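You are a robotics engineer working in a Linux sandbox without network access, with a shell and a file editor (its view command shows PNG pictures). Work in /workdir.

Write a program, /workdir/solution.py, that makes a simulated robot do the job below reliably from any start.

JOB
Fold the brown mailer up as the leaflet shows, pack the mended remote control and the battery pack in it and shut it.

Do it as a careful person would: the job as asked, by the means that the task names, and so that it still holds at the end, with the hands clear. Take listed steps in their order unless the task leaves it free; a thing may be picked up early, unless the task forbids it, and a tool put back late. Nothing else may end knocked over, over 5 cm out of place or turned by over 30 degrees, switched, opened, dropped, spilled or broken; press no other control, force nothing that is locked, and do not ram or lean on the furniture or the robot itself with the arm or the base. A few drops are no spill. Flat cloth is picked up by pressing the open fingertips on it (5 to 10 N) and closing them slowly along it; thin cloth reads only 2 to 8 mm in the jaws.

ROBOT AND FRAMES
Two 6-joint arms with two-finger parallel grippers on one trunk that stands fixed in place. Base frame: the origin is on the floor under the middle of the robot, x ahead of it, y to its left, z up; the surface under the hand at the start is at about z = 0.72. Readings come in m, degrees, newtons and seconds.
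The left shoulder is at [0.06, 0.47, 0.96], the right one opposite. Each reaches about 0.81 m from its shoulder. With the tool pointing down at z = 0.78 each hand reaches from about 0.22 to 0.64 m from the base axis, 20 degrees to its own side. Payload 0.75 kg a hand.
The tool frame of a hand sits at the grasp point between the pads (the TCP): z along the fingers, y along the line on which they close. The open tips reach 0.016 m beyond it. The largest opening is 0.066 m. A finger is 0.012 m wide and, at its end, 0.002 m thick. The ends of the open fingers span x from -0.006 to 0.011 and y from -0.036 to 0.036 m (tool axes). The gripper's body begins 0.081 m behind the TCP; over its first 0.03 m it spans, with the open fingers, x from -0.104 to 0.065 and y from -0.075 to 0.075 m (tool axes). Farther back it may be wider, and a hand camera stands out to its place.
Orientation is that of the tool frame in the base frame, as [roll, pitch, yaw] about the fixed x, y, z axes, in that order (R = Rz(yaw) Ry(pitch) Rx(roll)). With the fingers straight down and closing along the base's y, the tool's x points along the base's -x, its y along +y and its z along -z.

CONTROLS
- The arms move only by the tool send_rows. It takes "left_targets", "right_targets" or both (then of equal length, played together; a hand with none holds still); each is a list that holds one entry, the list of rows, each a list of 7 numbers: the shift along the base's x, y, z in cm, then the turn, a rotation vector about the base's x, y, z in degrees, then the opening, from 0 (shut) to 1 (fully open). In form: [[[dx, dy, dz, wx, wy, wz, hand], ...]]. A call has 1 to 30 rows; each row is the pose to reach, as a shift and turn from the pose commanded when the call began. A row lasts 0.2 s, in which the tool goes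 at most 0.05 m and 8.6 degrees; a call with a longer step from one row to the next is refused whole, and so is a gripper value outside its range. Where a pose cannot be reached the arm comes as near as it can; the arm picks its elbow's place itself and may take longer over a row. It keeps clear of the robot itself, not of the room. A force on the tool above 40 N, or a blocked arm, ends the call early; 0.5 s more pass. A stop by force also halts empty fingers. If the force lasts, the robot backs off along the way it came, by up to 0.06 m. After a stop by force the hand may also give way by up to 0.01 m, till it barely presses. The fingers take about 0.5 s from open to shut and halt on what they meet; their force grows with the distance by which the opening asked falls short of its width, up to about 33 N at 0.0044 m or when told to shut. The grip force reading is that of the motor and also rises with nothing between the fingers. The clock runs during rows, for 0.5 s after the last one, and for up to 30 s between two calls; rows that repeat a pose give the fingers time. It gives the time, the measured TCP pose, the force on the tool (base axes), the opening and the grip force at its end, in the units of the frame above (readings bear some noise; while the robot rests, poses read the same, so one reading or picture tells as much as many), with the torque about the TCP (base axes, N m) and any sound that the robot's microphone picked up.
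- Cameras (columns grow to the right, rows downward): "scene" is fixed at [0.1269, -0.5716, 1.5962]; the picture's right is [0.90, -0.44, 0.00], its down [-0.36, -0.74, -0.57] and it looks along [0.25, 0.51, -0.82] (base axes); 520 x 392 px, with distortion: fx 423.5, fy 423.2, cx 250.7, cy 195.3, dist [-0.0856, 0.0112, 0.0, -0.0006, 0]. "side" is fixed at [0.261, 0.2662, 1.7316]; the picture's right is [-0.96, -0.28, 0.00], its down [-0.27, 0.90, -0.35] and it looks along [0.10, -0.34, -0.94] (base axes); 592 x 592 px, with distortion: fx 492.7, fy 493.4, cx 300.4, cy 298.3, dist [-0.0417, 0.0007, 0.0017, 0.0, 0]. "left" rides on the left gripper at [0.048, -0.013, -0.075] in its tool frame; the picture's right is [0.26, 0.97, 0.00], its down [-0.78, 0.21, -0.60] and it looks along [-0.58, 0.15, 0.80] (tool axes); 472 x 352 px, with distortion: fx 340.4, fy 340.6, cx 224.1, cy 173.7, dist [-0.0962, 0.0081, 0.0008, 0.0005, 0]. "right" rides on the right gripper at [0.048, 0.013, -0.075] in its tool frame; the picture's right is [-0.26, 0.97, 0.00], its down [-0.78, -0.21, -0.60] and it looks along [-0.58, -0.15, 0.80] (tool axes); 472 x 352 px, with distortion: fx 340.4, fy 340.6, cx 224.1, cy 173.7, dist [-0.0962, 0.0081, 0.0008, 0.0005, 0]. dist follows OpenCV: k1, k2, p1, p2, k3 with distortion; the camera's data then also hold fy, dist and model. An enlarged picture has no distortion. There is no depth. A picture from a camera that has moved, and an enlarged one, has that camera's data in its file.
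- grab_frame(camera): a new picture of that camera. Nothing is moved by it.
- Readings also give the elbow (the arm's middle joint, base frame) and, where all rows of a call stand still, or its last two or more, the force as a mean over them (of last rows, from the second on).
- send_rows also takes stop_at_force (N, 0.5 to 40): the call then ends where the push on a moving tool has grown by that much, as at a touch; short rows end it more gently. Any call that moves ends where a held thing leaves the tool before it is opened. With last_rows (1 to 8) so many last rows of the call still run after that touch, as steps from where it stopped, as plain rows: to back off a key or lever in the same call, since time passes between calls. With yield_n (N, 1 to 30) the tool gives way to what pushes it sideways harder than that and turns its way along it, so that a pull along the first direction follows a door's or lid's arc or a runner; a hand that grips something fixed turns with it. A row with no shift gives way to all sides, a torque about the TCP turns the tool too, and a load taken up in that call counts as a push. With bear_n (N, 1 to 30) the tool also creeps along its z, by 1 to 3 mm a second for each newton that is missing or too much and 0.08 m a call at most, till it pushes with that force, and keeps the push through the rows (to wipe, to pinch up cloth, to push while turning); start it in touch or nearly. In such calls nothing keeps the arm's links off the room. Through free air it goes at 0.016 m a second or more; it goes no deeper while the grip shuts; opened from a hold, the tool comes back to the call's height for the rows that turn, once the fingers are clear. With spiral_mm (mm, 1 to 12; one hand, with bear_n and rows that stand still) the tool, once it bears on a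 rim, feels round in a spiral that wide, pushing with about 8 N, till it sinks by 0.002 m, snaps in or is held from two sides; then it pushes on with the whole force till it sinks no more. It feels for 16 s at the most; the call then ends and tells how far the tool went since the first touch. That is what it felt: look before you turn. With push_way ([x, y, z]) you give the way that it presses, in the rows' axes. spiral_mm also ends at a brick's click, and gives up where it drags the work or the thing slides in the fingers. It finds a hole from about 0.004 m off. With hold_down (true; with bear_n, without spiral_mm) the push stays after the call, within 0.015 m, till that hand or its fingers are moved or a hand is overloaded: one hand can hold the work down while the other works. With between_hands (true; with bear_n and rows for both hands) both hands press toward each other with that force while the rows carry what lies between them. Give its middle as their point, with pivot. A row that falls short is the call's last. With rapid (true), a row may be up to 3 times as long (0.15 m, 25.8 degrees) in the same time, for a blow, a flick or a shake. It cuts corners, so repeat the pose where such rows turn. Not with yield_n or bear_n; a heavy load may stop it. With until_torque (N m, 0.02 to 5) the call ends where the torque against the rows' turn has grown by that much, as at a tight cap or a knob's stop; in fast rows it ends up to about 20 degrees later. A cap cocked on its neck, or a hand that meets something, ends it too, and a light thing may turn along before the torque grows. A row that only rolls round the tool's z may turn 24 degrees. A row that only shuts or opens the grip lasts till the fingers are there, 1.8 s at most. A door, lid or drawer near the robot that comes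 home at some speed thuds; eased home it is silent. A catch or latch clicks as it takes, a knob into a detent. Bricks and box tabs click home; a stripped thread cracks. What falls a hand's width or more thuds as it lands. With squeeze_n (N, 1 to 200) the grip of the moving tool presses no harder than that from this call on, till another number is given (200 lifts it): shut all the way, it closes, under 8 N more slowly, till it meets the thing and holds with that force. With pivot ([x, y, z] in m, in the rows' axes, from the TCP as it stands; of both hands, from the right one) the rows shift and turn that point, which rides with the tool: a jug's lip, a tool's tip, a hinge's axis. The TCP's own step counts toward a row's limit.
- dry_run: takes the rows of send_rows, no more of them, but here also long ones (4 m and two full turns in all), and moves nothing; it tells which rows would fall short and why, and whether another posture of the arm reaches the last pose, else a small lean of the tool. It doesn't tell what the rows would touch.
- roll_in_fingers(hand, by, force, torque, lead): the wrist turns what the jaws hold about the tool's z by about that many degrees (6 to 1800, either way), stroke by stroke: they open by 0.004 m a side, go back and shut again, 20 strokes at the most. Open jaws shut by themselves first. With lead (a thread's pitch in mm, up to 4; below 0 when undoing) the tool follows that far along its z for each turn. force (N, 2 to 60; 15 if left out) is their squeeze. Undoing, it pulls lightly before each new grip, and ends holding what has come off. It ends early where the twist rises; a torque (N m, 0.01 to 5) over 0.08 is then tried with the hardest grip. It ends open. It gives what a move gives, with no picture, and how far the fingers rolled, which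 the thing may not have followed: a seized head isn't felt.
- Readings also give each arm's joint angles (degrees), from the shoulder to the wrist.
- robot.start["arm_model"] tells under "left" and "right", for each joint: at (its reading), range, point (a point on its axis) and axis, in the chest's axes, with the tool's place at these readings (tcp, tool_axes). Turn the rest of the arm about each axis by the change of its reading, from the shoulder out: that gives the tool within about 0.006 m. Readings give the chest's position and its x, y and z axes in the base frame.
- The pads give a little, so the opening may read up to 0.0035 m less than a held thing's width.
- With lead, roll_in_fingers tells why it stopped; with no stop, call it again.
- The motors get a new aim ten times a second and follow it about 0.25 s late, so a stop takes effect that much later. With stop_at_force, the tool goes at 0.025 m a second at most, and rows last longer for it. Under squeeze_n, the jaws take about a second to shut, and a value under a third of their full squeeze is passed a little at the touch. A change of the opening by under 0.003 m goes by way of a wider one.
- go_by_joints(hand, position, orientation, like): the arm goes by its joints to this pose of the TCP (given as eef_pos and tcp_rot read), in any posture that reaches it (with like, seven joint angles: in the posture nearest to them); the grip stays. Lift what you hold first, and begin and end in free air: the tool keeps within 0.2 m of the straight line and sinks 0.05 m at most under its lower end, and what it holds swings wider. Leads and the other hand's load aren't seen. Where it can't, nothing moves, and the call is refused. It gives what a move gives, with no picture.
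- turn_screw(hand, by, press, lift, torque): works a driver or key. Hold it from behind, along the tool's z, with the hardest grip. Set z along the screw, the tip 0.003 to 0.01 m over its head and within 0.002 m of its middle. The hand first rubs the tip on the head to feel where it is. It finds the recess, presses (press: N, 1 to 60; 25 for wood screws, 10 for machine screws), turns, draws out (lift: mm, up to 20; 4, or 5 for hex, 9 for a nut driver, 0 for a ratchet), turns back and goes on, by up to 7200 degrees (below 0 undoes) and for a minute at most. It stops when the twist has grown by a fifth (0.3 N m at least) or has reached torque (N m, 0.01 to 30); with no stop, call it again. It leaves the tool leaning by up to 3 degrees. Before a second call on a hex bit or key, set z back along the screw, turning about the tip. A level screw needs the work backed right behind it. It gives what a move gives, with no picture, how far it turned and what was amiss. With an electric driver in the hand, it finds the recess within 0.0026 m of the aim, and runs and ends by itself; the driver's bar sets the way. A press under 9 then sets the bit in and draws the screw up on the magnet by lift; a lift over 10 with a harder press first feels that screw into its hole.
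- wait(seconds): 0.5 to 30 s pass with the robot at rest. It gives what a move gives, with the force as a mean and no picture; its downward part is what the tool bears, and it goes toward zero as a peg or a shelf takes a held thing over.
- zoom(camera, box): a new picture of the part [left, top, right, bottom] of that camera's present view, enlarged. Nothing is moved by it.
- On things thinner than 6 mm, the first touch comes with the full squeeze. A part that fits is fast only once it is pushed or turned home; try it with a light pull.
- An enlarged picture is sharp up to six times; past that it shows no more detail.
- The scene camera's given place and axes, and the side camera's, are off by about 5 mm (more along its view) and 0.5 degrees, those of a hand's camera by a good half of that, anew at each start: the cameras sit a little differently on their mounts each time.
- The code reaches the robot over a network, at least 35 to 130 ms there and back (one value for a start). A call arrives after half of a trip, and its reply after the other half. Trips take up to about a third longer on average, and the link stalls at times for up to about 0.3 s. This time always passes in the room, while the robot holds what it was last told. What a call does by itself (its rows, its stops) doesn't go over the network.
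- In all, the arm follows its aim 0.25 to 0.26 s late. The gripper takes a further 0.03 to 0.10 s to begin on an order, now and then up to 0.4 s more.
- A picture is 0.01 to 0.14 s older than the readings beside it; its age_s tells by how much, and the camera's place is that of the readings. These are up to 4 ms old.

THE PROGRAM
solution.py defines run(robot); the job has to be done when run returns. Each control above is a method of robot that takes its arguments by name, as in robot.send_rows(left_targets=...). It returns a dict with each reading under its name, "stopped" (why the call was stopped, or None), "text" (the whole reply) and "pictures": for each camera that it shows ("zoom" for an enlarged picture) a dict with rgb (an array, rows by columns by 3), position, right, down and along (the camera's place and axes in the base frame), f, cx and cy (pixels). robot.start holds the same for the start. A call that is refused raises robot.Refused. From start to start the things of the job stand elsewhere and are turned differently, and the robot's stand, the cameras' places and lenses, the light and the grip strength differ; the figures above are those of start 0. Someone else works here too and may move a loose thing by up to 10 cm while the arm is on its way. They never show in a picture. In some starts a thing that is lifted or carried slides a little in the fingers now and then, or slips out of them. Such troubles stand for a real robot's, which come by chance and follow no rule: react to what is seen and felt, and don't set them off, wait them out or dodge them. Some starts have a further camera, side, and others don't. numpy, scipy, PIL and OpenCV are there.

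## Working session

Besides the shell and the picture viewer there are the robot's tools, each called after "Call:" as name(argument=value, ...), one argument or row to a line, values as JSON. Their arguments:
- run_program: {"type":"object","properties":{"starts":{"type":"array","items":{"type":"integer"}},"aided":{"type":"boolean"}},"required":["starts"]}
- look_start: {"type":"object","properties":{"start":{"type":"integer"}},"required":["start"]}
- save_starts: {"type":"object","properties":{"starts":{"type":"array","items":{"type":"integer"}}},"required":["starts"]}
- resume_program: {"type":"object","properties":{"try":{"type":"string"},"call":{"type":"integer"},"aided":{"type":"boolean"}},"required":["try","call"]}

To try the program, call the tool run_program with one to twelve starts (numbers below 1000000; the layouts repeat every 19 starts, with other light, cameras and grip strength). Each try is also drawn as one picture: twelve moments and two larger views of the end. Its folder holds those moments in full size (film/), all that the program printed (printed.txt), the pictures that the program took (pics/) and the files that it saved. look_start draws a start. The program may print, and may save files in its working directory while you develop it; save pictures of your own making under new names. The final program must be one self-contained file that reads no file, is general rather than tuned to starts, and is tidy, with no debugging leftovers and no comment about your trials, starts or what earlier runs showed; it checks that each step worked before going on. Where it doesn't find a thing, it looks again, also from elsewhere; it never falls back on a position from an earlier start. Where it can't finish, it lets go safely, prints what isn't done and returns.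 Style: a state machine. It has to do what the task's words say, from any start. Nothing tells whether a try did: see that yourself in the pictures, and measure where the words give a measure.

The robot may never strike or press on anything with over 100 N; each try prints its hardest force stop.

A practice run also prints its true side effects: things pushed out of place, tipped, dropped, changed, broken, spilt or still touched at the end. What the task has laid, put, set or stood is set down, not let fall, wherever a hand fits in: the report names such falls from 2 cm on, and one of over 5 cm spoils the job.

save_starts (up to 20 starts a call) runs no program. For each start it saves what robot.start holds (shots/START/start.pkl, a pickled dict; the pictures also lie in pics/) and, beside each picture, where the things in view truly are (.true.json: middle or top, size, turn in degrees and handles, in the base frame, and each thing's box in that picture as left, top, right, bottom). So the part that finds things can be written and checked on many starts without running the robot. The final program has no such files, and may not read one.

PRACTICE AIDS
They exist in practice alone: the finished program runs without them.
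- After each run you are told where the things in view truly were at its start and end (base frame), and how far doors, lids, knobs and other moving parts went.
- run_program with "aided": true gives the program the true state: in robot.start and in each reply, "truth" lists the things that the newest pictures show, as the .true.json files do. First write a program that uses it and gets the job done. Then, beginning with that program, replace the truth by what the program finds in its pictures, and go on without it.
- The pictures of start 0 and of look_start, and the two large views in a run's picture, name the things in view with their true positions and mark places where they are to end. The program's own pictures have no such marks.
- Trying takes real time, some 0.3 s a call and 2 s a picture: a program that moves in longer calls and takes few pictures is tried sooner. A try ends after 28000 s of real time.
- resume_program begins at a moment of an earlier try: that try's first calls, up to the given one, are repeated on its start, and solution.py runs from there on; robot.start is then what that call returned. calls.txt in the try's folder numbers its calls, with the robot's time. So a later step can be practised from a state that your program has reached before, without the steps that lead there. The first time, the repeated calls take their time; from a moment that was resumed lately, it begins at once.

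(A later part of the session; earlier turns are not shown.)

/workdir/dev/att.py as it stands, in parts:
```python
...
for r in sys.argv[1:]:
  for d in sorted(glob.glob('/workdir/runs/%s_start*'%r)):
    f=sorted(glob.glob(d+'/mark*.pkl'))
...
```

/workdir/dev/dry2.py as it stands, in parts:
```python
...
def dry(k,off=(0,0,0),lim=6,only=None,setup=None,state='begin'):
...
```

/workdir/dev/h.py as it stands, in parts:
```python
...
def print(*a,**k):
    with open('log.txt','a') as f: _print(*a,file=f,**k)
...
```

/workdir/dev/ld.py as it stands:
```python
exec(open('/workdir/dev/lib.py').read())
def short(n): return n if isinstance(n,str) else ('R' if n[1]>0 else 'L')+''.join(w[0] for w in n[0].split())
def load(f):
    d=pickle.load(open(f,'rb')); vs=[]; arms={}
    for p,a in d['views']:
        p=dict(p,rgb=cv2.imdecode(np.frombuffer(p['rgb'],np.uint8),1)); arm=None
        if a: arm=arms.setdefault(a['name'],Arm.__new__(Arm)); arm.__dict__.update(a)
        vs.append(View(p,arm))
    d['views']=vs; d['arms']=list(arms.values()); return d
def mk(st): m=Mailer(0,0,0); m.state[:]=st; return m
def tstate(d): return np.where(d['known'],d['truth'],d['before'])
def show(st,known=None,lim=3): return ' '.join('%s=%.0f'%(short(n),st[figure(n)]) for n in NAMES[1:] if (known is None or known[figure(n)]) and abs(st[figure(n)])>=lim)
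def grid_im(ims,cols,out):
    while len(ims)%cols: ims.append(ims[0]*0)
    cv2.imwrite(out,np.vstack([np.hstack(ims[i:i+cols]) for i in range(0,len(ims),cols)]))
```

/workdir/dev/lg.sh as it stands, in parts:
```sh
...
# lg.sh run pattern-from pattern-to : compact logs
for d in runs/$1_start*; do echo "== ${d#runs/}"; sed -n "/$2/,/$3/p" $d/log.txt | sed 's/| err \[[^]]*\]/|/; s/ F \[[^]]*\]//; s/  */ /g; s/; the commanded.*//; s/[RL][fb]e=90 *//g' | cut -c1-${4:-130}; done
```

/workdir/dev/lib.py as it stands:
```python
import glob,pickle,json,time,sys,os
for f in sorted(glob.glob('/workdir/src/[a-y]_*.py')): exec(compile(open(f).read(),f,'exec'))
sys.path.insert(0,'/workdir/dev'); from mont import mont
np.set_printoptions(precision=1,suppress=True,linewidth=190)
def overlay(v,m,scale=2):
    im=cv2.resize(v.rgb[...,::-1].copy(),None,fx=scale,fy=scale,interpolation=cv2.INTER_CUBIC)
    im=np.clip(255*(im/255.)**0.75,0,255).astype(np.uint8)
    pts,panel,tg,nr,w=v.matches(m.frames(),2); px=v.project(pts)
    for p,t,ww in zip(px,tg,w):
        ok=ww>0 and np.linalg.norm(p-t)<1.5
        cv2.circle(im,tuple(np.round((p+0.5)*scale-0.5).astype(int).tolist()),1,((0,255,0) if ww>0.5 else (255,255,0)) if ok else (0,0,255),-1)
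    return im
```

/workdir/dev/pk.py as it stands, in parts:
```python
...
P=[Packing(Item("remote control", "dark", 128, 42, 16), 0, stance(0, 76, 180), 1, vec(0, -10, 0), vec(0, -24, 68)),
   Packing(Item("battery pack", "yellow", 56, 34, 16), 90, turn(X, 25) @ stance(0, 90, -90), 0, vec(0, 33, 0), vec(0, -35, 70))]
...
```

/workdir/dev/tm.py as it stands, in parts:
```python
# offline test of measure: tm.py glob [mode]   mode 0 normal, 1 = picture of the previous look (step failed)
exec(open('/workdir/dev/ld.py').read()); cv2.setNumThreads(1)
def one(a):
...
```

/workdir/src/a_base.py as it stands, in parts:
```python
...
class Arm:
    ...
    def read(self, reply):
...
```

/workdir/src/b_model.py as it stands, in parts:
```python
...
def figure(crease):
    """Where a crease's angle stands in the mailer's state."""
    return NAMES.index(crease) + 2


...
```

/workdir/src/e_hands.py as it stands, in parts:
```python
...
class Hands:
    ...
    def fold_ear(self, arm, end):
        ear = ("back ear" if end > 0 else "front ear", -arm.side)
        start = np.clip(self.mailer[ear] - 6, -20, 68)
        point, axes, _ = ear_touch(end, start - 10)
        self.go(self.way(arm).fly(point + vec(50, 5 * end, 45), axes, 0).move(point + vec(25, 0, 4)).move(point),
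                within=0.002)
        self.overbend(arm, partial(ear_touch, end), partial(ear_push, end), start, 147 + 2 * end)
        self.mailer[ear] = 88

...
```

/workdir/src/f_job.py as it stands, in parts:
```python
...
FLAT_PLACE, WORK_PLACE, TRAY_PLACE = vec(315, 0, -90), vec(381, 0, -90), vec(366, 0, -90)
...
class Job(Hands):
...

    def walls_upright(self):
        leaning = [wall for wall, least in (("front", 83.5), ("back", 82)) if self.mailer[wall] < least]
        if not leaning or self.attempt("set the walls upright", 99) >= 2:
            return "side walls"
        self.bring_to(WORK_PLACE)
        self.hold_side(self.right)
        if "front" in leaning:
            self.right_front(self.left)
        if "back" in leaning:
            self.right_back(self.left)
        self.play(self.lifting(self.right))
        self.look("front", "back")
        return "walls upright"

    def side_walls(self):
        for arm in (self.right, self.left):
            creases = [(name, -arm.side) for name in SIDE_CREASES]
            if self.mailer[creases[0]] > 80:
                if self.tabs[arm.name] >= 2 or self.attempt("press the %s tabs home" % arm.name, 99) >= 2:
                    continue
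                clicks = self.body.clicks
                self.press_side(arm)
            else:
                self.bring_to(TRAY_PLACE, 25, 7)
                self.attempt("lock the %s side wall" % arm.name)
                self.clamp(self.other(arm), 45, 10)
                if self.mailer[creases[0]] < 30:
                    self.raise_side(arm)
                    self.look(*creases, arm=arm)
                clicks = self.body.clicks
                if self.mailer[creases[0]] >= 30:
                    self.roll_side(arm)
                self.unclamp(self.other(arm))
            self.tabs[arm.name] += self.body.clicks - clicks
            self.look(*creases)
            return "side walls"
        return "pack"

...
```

```bash
cd /workdir; cat > dev/pre.py <<'E'
# state (truth/seen) of walls and ears before the side walls
import sys
exec(open('/workdir/dev/ld.py').read())
for r in sys.argv[1:]:
  for d in sorted(glob.glob('/workdir/runs/%s_start*'%r)):
    L=open(d+'/log.txt').read(); o=[]
    for st in ('ears','walls_upright','side_walls'):
        if ' '+st+' (' not in L: continue
        k=re.findall(r'look\d+',L[:L.index(' '+st+' (')])[-1]; P=pickle.load(open(d+'/'+k+'.pkl','rb'))
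        ns=['front','back']+(['lid'] if st=='ears' else [] if st!='side_walls' else [(e,s) for s in (1,-1) for e in ('front ear','back ear')])
        o.append(' '.join('%s%.0f/%.0f'%(short(n)[:3 if not isinstance(n,str) else 1],P.get('truth',P['got'])[figure(n)],P['got'][figure(n)]) for n in ns))
    print(d[-11:].replace('_start',':'),' | '.join(o))
E
python3 dev/pre.py 089 090
```

```text
089:24 f84/84 b83/82 l12/12 | f79/79 b78/79 | f84/85 b83/83 Rfe89/89 Rbe90/90 Lfe88/88 Lbe87/90
089:25 f84/85 b82/82 l11/12 | f80/80 b77/78 | f85/85 b82/83 Rfe87/87 Rbe90/90 Lfe88/89 Lbe89/91
089:27 f86/86 b82/82 l12/13 | f82/82 b78/78 | f87/87 b83/83 Rfe90/90 Rbe91/91 Lfe89/90 Lbe89/90
089:28 f84/84 b82/82 l12/13 | f79/79 b78/79 | f85/85 b83/84 Rfe88/87 Rbe92/92 Lfe89/89 Lbe88/91
089:29 f85/84 b83/83 l12/12 | f80/80 b77/78 | f85/85 b83/84 Rfe87/88 Rbe90/90 Lfe88/88 Lbe89/91
089:33 f84/84 b82/82 l12/13 | f80/80 b77/78 | f85/85 b83/83 Rfe87/88 Rbe91/91 Lfe87/87 Lbe91/94
089:34 f84/84 b83/83 l12/12 | f80/80 b77/78 | f84/84 b83/84 Rfe88/88 Rbe90/90 Lfe89/89 Lbe89/91
089:37 f85/85 b83/83 l12/12 | f81/81 b77/78 | f85/86 b83/83 Rfe88/88 Rbe91/91 Lfe88/88 Lbe88/88
090:19 f85/85 b83/82 l12/12 | f79/79 b78/79 | f86/86 b83/83 Rfe87/87 Rbe90/90 Lfe87/88 Lbe89/90
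090:20 f85/85 b82/83 l12/12 | f80/80 b77/78 | f85/85 b82/83 Rfe89/89 Rbe92/92 Lfe88/88 Lbe89/91
090:21 f85/85 b83/83 l12/12 | f80/81 b78/79 | f85/85 b82/83 Rfe90/90 Rbe92/92 Lfe89/90 Lbe88/89
090:23 f83/83 b82/83 l13/13 | f80/80 b77/77 | f84/84 b83/82 Rfe90/91 Rbe91/91 Lfe87/88 Lbe90/90
090:30 f85/85 b82/82 l12/12 | f81/81 b77/77 | f86/86 b82/83 Rfe88/88 Rbe92/92 Lfe90/89 Lbe88/90
090:31 f83/83 b82/82 l12/12 | f80/80 b77/77 | f84/84 b82/83 Rfe87/87 Rbe96/96 Lfe88/88 Lbe90/92
090:32 f87/87 b83/83 l11/11 | f83/83 b68/69 | f88/88 b83/84 Rfe88/88 Rbe86/86 Lfe89/89 Lbe85/86
090:35 f84/84 b82/83 l12/12 | f79/79 b65/67 | f85/84 b82/83 Rfe88/88 Rbe87/87 Lfe89/89 Lbe83/85
090:41 f85/85 b82/82 l12/12 | f80/80 b77/78 | f85/86 b82/83 Rfe88/88 Rbe91/91 Lfe88/88 Lbe87/87
090:45 f85/85 b82/83 l12/12 | f81/81 b77/78 | f85/86 b83/83 Rfe87/87 Rbe90/90 Lfe87/87 Lbe89/90
```

```bash
cd /workdir; cat > dev/tops.py <<'E'
import sys
exec(open('/workdir/dev/ld.py').read())
for r in sys.argv[1:]:
  for d in sorted(glob.glob('/workdir/runs/%s_start*'%r)):
    L=open(d+'/log.txt').read(); o=[]
    for st in ('lid_up','side_walls'):
        if ' '+st+' (' not in L: continue
        k=re.findall(r'look\d+',L[:L.index(' '+st+' (')])[-1]; P=pickle.load(open(d+'/'+k+'.pkl','rb')); T=P.get('truth',P['got'])
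        o.append('  '.join('t%4.1f i%4.1f (%4.1f)'%(T[figure(('top',s))],T[figure(('inner',s))],P['got'][figure(('top',s))]+P['got'][figure(('inner',s))]) for s in (1,-1)))
    print(d[-11:].replace('_start',':'),' | '.join(o),' '.join(re.findall(r'raise_side:1440.*?([RL]t=\d+ ?[RL]?i?=?\d*)',L)))
E
python3 dev/tops.py 089 090; for d in runs/090*; do echo ${d: -2} $(grep nip $d/log.txt | sed 's/nip//; s/  */ /g'); done;  sed -n '/m.* side_walls/,/m.* lid_fl/p' runs/090_start23/log.txt | cut -c1-150; sed -n '/m.* pack/,$p' runs/090_start32/log.txt | cut -c1-150; grep -h -A1 "STOP" runs/090_start41/log.txt | cut -c1-150;  sed -n '/m.* front_wall/,/m.* back/p' runs/090_start32/log.txt | cut -c1-150
```

```text
089:24 t14.8 i-1.0 (13.0)  t12.4 i-1.0 (14.7) | t14.7 i-0.5 (12.9)  t12.4 i-0.5 (11.4) Rt=65 Ri=28 Lt=76 Li=15
089:25 t 9.8 i-1.0 ( 9.9)  t14.8 i-0.9 (15.4) | t 8.2 i-0.5 ( 8.7)  t14.4 i-0.6 (11.2) Rt=73 Ri=19 Lt=78 Li=15
089:27 t14.4 i-1.1 (13.7)  t11.4 i-1.2 (12.7) | t13.8 i-0.8 (12.5)  t11.5 i-0.6 (11.5) Rt=74 Ri=17 Lt=77 Li=11
089:28 t11.6 i-1.1 (10.7)  t12.6 i-1.0 (12.8) | t11.8 i-0.5 ( 9.0)  t 9.6 i-0.5 (10.4) Rt=75 Ri=23 Lt=81 Li=15
089:29 t 8.5 i-1.1 ( 7.9)  t12.7 i-1.0 (14.2) | t 9.0 i-0.5 ( 8.9)  t12.7 i-0.6 (12.9) Rt=79 Ri=15 Lt=81 Li=10
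089:33 t 9.8 i-1.1 ( 8.7)  t14.4 i-1.1 (15.0) | t 8.2 i-0.5 ( 8.1)  t14.3 i-0.4 (10.0) Rt=69 Ri=24 Lt=78 Li=10
089:34 t11.9 i-0.9 (11.0)  t14.6 i-0.9 (15.0) | t11.9 i-0.5 (11.3)  t14.4 i-0.4 (10.0) Rt=73 Ri=19 Lt=62
089:37 t15.3 i-1.0 (13.1)  t11.1 i-1.1 (11.6) | t15.0 i-0.5 (13.5)  t11.1 i-0.6 ( 9.5) Rt=64 Ri=29 Lt=77 Li=12
090:19 t10.5 i-1.2 (10.0)  t14.3 i-1.1 (14.4) | t10.8 i-0.6 ( 9.4)  t14.2 i-0.5 (12.7) 
090:20 t10.7 i-1.1 (11.0)  t 8.0 i-1.1 ( 9.7) | t11.0 i-0.5 (11.0)  t 8.5 i-0.5 (10.7) 
090:21 t12.5 i-0.9 (11.6)  t12.4 i-1.0 (13.6) | t12.6 i-0.5 (10.6)  t12.5 i-0.4 (12.4) 
090:23 t13.4 i-1.1 (10.6)  t 9.9 i-1.0 (12.3) | t13.3 i-0.6 (12.2)  t10.1 i-0.6 (10.5) 
090:30 t11.1 i-1.1 (10.4)  t11.7 i-1.1 (12.8) | t11.3 i-0.6 (10.0)  t11.8 i-0.6 (13.0) 
090:31 t 8.0 i-1.1 ( 8.0)  t 7.4 i-1.2 ( 8.5) | t 8.4 i-0.6 ( 8.6)  t 7.9 i-0.6 ( 9.3) 
090:32 t11.9 i-1.0 (11.6)  t11.5 i-1.1 (12.7) | t12.0 i-0.5 (10.0)  t11.6 i-0.5 ( 9.4) 
090:35 t13.0 i-1.2 (12.1)  t 7.0 i-1.1 ( 8.5) | t13.0 i-0.7 (12.5)  t 7.6 i-0.6 ( 8.5) 
090:41 t15.1 i-0.8 (13.0)  t 9.2 i-1.2 ( 9.5) | t15.0 i-0.5 (11.0)  t 9.6 i-0.5 (10.6) 
090:45 t 9.1 i-1.2 ( 8.0)  t11.9 i-1.1 (13.5) | t 9.5 i-0.6 ( 8.6)  t12.0 i-0.6 (11.7) 
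19 r -2.5 57.8 [ 1.9 -3.2 0.4] l -2.5 59.9 [ 2. -2.5 -0.8] l -2.5 62.3 [ 0.4 1.5 -0.6] r -2.5 58.9 [ 0.7 -6.1 0.5]
20 r -2.5 59.8 [ 0.8 -2.7 0.1] l -2.5 60.2 [ 3.6 -2.9 -0.8] l -2.5 62.3 [ 0.4 1.7 -1.1] r -2.5 59.2 [ 1.1 -6. 0.3]
21 r -2.5 59.4 [ 2.5 -1.6 -0.2] l -2.5 60.6 [ 1.8 -1.4 -1.4] l -2.5 61.9 [ 2.2 1.4 -1.4] r -2.5 59.2 [ 0.4 -4.5 -0.4]
23 r -2.5 57.7 [ 1.4 -3.9 0. ] r -3.2 57.8 [ 3.9 -3.4 0.3] l -2.5 60.7 [ 3.1 -1.9 -1. ] l -2.5 61.5 [ 0.5 1.1 -1.2] r -2.5 59.1 [ 0.9 -5.5 -0. ]
30 r -2.5 62.2 [ 2.5 -2. 0. ] l -2.5 58.8 [ 1.2 -2.7 -0.9] l -2.5 63.4 [ 1.4 -0.3 -1.1] r -2.5 61.2 [ 0.9 -3.9 0.5]
31 r -2.5 60.6 [ 2.8 -2.7 0.2] l -2.5 62.4 [ 3.8 -1.9 -0.8] l -2.5 59.5 [-0.9 2. -0.8] r -2.5 57.6 [ 0.7 -6.3 0.2]
32 r -2.5 62.3 [ 2. -1.6 -0. ] l -2.5 61.5 [ 2.9 0. -0.9] l -2.5 60.7 [ 2.5 2.2 -1.2] r -2.5 59.0 [ 0.5 -5.4 -0.1]
35 r -2.5 55.7 [ 2.5 -4.7 -0. ] r -3.2 60.1 [ 3.3 -2.4 -0. ] l -2.5 58.8 [ 3.7 -2.1 -0.9] l -2.5 60.4 [ 0.6 2.4 -1.1] r -2.5 58.6 [-0.3 -3.8 -0.1]
41 r -2.5 61.7 [ 1.8 -2.1 0. ] l -2.5 59.4 [ 3.3 -2.4 -0.7] l -2.5 61.6 [ 1. 1.6 -0.7] l -3.2 58.8 [ 2. 4.5 -0.7] r -2.5 59.3 [ 0.4 -4.3 0.2]
45 r -2.5 60.3 [ 2.5 -2.9 0.3] l -2.5 59.8 [ 2. -2.7 -0.9] l -2.5 61.2 [ 2.7 2.4 -1.5] r -2.5 58.4 [ 0.1 -5.9 0.2]
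-- m18 side_walls (call 200)
look17 433s [384.4   7.2 -86.6] front=89 Rbe=89 Ro=50 | err [0.6 0.1 0. ]  q0.91 
   STOP roll_side row 21 (right hand): the held thing left the tool
   TEXT heard: click, click
look18 465s [383.5   5.3 -87.8] Ro=90 Rt=80 | err [-0.3  0.6 -0.1]  q0.90 
look19 493s [388.3   0.6 -88.8] Ri=99 Lo=50 | err [-1.7 -1.3 -0.4] lid=5 Rw=-4 Ro=4 Lo=4 q0.64 NOT OK
look20 493s [388.1   0.8 -88.7]  | err [-1.3 -1.  -0.4] lid=5 Rw=-4 Ro=4 q0.40 NOT OK
side walls: the mailer is not seen clearly
look21 520s [387.3   1.8 -88.1] Lt=44 Li=3 | err [-0.9  1.  -0.1] Lfe=-6 Lt=-43 Li=43 q0.87 
look22 554s [368.5  -0.1 -90. ]  | err [-0.3  0.6 -0. ] Lfe=-6 Lt=-43 Li=44 q0.87 
   STOP roll_side row 21 (left hand): the held thing left the tool
   TEXT heard: click, click
look23 588s [369.8  -3.4 -89.2] Lo=90 Lt=81 Li=99 | err [-0.2  0.7 -0.3] Lfe=-8 q0.81 
-- m22 pack (call 279)
item24 remote 1.00 [ 331.2 -329.5  -25.3] z 0.728 err [-0.2 -0.5  0.3] 16 [100.   95.4  74.6]
item25 remote 1.00 [ 331.2 -329.5  -25.3] z 0.728 err [-1.2  0.5  0.3] 16 [100.   96.3  72.4]
item26 local 1.00 [ 330. -329.  -25.] [65.  77.2 83.9]
   STOP put row 15 (right hand): the held thing left the tool
pack: stopped in row 15 (right hand): the held thing left the tool; the commanded pose is now the measured one
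look27 621s [369.8  -3.3 -89.2]  | err [ 0.1  0.5 -0.3] lid=4 q0.81 
item28 remote 1.00 [ 345.5 -289.6  264.7] z 0.728 err [-0.5 -0.4 -0.2] 16 [100.   86.8  86.5]
item29 remote 0.99 [ 345.5 -289.6  264.7] z 0.728 err [-0.5 -0.4 -0.7] 16 [100.   85.6  63.5]
item30 local 0.81 [ 345. -282.   84.] [71.2 62.8 47.2]
look31 665s [370.8  -5.3 -88.6] front=85 lid=9 flap=1 Rw=-0 Lw=1 | err [-0.4  0.4 -0.3]  q0.80 
item32 local 0.56 [359.8 -16.9 -88.5] [100.   44.8  25.9]
item33 batter 1.00 [ 484.9 -396.3 -116.3] z 0.728 err [0.1 0.3 0.3] 16 [ 97.5  80.6 108.1]
item34 batter 1.00 [ 484.9 -396.3 -116.3] z 0.728 err [0.1 0.3 2.3] 16 [100.   88.2 202.9]
item35 local 1.00 [ 485. -396.   64.] [100.   91.5 247.2]
look36 703s [370.8  -5.3 -88.6] flap=1 Rw=-0 Lw=1 | err [-0.3  0.4 -0.3]  q0.80 
item37 local 1.00 [405.5  -4.3 -86.9] [100.   91.7 148.6]
-- m26 lid_flaps (call 341)
-- m21 pack (call 240)
look21 543s [367.1   0.7 -90. ]  | err [-1.1  0.1 -0.2]  q0.93 
item22 remote 1.00 [ 317.3 -310.1    3.3] z 0.728 err [-0.3  1.1  0.2] 16 [100.   93.3  88.9]
item23 remote 0.96 [ 317.3 -310.1    3.3] z 0.728 err [-2.3  1.1  0.2] 16 [100.   92.7  80.8]
item24 local 0.96 [ 317.  -311.     4.5] [58.8 81.3 58.8]
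   STOP put row 8 (right hand): the held thing left the tool
pack: stopped in row 8 (right hand): the held thing left the tool; the commanded pose is now the measured one
look25 572s [367.1   0.7 -90. ]  | err [-0.9  0.1 -0.1]  q0.95 
item26 remote 1.00 [ 319.3 -312.1    4.3] z 0.728 err [-1.3  1.1  0.2] 16 [100.   95.   87.2]
item27 remote 0.96 [ 319.3 -312.1    4.3] z 0.728 err [-2.3  1.1  0.2] 16 [100.   86.7  77. ]
item28 local 0.96 [ 317.  -313.     5.5] [60.  83.4 60.5]
look29 615s [366.6  -1.6 -89.1] flap=0 Rw=-1 Lw=1 | err [-1.1  0.1 -0.3]  q0.93 
item30 local 0.55 [354.2   6.8 -88.1] [100.   42.4  23.7]
item31 batter 1.00 [ 430.3 -318.5  -61.7] z 0.728 err [-1.3  1.5  1.7] 16 [100.   81.4 141.2]
item32 batter 1.00 [ 430.3 -318.5  -61.7] z 0.728 err [-0.3  0.5  0.7] 16 [100.   82.8 155.4]
item33 local 1.00 [ 430. -318.  121.] [100.   58.3 202.5]
look34 649s [366.6  -1.6 -89.1] flap=0 Rw=-1 Lw=1 | err [-1.1 -0.  -0.3]  q0.94 
item35 local 1.00 [402.6  -3.2 -88.4] [100.   90.6 142.1]
-- m25 lid_flaps (call 303)
look36 700s [366.6  -5.3 -88.5] back=85 lid=7 flap=0 Rw=-1 Lw=90 | err [-0.8 -0.4 -0.3]  q0.92 
look37 768s [371.7   7.1 -85.7] back=86 lid=7 flap=52 Rw=69 Lw=90 | err [-0.6  0.1 -0.2] Rw=-4 q0.95 
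look38 822s [381.9  23.2 -82.1] back=84 lid=2 flap=52 Rw=69 Lw=90 | err [-0.6  0.4  0.1]  q0.95 
look39 836s [366.6  -1.2 -89.7]  | err [-1.   0.3 -0. ]  q0.94 
look40 864s [366.6  -1.9 -89.7] back=87 lid=0 flap=52 Rw=89 Lw=90 | err [-0.8  0.1  0. ] Rw=6 q0.93 
-- m30 shut (call 387)
   STOP shut_lid>lower_lid row 3 (right hand): the held thing left the tool
look41 912s [364.7  -3.7 -90.3] back=91 lid=91 Rw=89 Lw=90 | err [-0.6  0.3 -0.1] lid=-5 Ro=4 q0.96 
The mailer is folded, packed and shut.
-- m7 front_wall (call 78)
look08 136s [379.    0.2 -89.1] back=32 | err [-0.9 -0.2  0. ]  q0.93 
   nip r -2.5 59.0 [ 0.5 -5.4 -0.1]
look09 151s [379.    1.9 -88.8] front=15 Rfe=0 Lfe=1 | err [-1.4 -0.   0. ]  q0.94 
look10 188s [396.2   6.3 -83.2] front=35 Rfe=-0 Lfe=1 | err [-1.1  0.1 -0. ]  q0.94 
look11 199s [384.7  -0.5 -88.4]  | err [-1.3  0.3 -0.1]  q0.94 
look12 234s [385.2  -0.6 -88.1] front=87 Rfe=-13 Lfe=-13 | err [-1.   0.3 -0.1]  q0.93 
-- m11 back_wall (call 130)
```

```bash
cd /workdir; cat runs/090*/force.txt | awk '{k=$2" "$3; n[k]++; if($4>m[k])m[k]=$4; if($4>32)h[k]++} END{for(k in n)print m[k],n[k],h[k]+0,k}' | sort -rn | head -14; grep -B2 -A3 "^lid up" runs/090_start41/log.txt | cut -c1-200
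```

```text
34 39 2 pinch_up right
29 36 0 pinch_up>nip>nip right
26 13 0 pinch_up>nip>nip left
26 13 0 pinch_up left
25 31 0 fold_ear>overbend right
24 29 0 fold_ear right
23 7 0 raise_back>nip>nip left
22 4 0 hold_side>hold>press left
22 3 0 raise_back left
22 3 0 fold_back>hold_side>hold>press left
22 25 0 right_back right
22 24 0 fold_back left
22 17 0 right_front right
22 14 0 fold_ear>overbend left
   nip l -2.5 61.6 [ 1.   1.6 -0.7]
   TEXT left hand out of reach, approached as far as the arm can: row 1 (row 1: the arm would meet the robot's body; short by 0.013 m and 2.0 degrees)
lid up: it found no way there; nothing moved
look06 110s [304.1 -11.4 -93.6]  | err [-0.5  0.  -0. ] Rt=-13 Ri=14 q0.96 
look07 141s [314.7  -0.2 -90.4]  | err [-0.8  0.1 -0.1] Rt=-13 Ri=13 q0.98 
   nip l -3.2 58.8 [ 2.   4.5 -0.7]
```

```bash
cd /workdir; for d in runs/090* runs/089*; do echo ${d: -2} $(grep -B1 -A2 "lid_up" $d/log.txt | grep look | cut -d'|' -f1 | cut -d' ' -f3-); done; grep -n -B1 -A6 " 9[0-9]\.[0-9] s" runs/090_start41/calls.txt | head -14
```

```text
19 [313.1 4.2 -91.3] Lt=14 [312.2 5.2 -90.6] back=36 lid=4
20 [312. 0.8 -91.2] Lt=8 [311.6 0.8 -90.3] back=35 lid=5
21 [310.8 2.4 -89. ] Lt=12 [309.4 2.8 -88.3] back=36 lid=2
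23 [310.9 2.4 -89.6] Lt=10 [308.5 3.3 -88.7] back=34 lid=5
30 [309.7 0.4 -88.6] Lt=12 [306.6 1.8 -87.5] back=33 lid=7
31 [314.5 0.6 -90.7] [313.8 1. -89.9] back=35 lid=5
32 [314.2 -0.4 -89.5] [314.3 -0.4 -88.8] back=36 lid=2
35 [310.3 1.6 -90. ] Lt=7 [310.2 2. -89.3] back=36 lid=5
41 [309.9 2.8 -87.9] Lt=9
45 [310.2 3.5 -89.6] Lt=12 [309.9 3.5 -88.4] back=35 lid=5
24 [309.5 3.2 -89.9] Lt=12 [309. 2.4 -88.6] back=35 lid=4
25 [310.3 6.8 -92.6] Lt=15 [311.3 8.1 -91.8] back=35 lid=5
27 [313.3 2.5 -90.5] [314.3 1.5 -89.8] back=36 lid=2
28 [314.5 3. -89.7] Lt=13 [297.8 2.7 -88. ] back=0 lid=0 [310.8 1.3 -88.9]
29 [310. 1.9 -91.3] Lt=13 [308.8 2.9 -89.8] back=35 lid=2
33 [308.9 2.3 -89.3] Lt=14 [307.5 2.6 -88.5] back=35 lid=4
34 [309.2 4.8 -90.9] Lt=15 [309.7 4.8 -89.6] back=36 lid=1
37 [315. 2.1 -90.7] [313.6 3.4 -89.5] back=35 lid=3
63-63 88.8 s send_rows
64:64 90.8 s send_rows
65:65 96.4 s send_rows
66:66 97.6 s send_rows
67:67 98.4 s send_rows
68-68 101.0 s send_rows
69-69 103.7 s send_rows
70-70 109.1 s send_rows
71-71 109.9 s go_by_joints
72-72 110.0 s grab_frame
73-73 110.1 s grab_frame
```

```bash
cd /workdir; cat > /tmp/sh.py <<'E'
import sys; A=sys.argv; __name__='x'; exec(open('/workdir/dev/dry2.py').read())
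P0=FLAT_PLACE.copy()
for sh in eval(A[1]):
    print('=====',sh); FLAT_PLACE[:]=P0+sh
    dry(0,(0,0,0),5,['raise_back','pinch_up'])
E
timeout 550 python3 /tmp/sh.py "[(15,0,3),(15,0,-3),(7,8,3),(7,-8,-3),(-5,0,3)]" 2>&1 | cut -c1-210
```

```text
===== (15, 0, 3)
0 lid_up>raise_back 181 of 9 {'rroom': (2, 6, '[ 27.  68.  53.  71.  45. 162.]')}
0 lid_up>raise_back>hold 84 of 25 {'lroom': (3, 21, '[ -52.   37.   97.  -65.   31. -172.]')}
The mailer is folded, packed and shut.
0 623 s
===== (15, 0, -3)
The mailer is folded, packed and shut.
0 624 s
===== (7, 8, 3)
0 lid_up>raise_back 181 of 9 {'rroom': (3, 6, '[ 28.  67.  55.  72.  44. 161.]')}
The mailer is folded, packed and shut.
0 623 s
===== (7, -8, -3)
0 lid_up>raise_back>hold 84 of 25 {'lroom': (4, 21, '[ -53.   38.   94.  -62.   36. -171.]')}
The mailer is folded, packed and shut.
0 624 s
===== (-5, 0, 3)
0 side_creases>pinch_up>nip 146 of 16 {'lslab': (3, 15, 'fing')}
0 side_creases>pinch_up>nip 147 of 3 {'lslab': (3, 2, 'fing')}
The mailer is folded, packed and shut.
0 625 s
```

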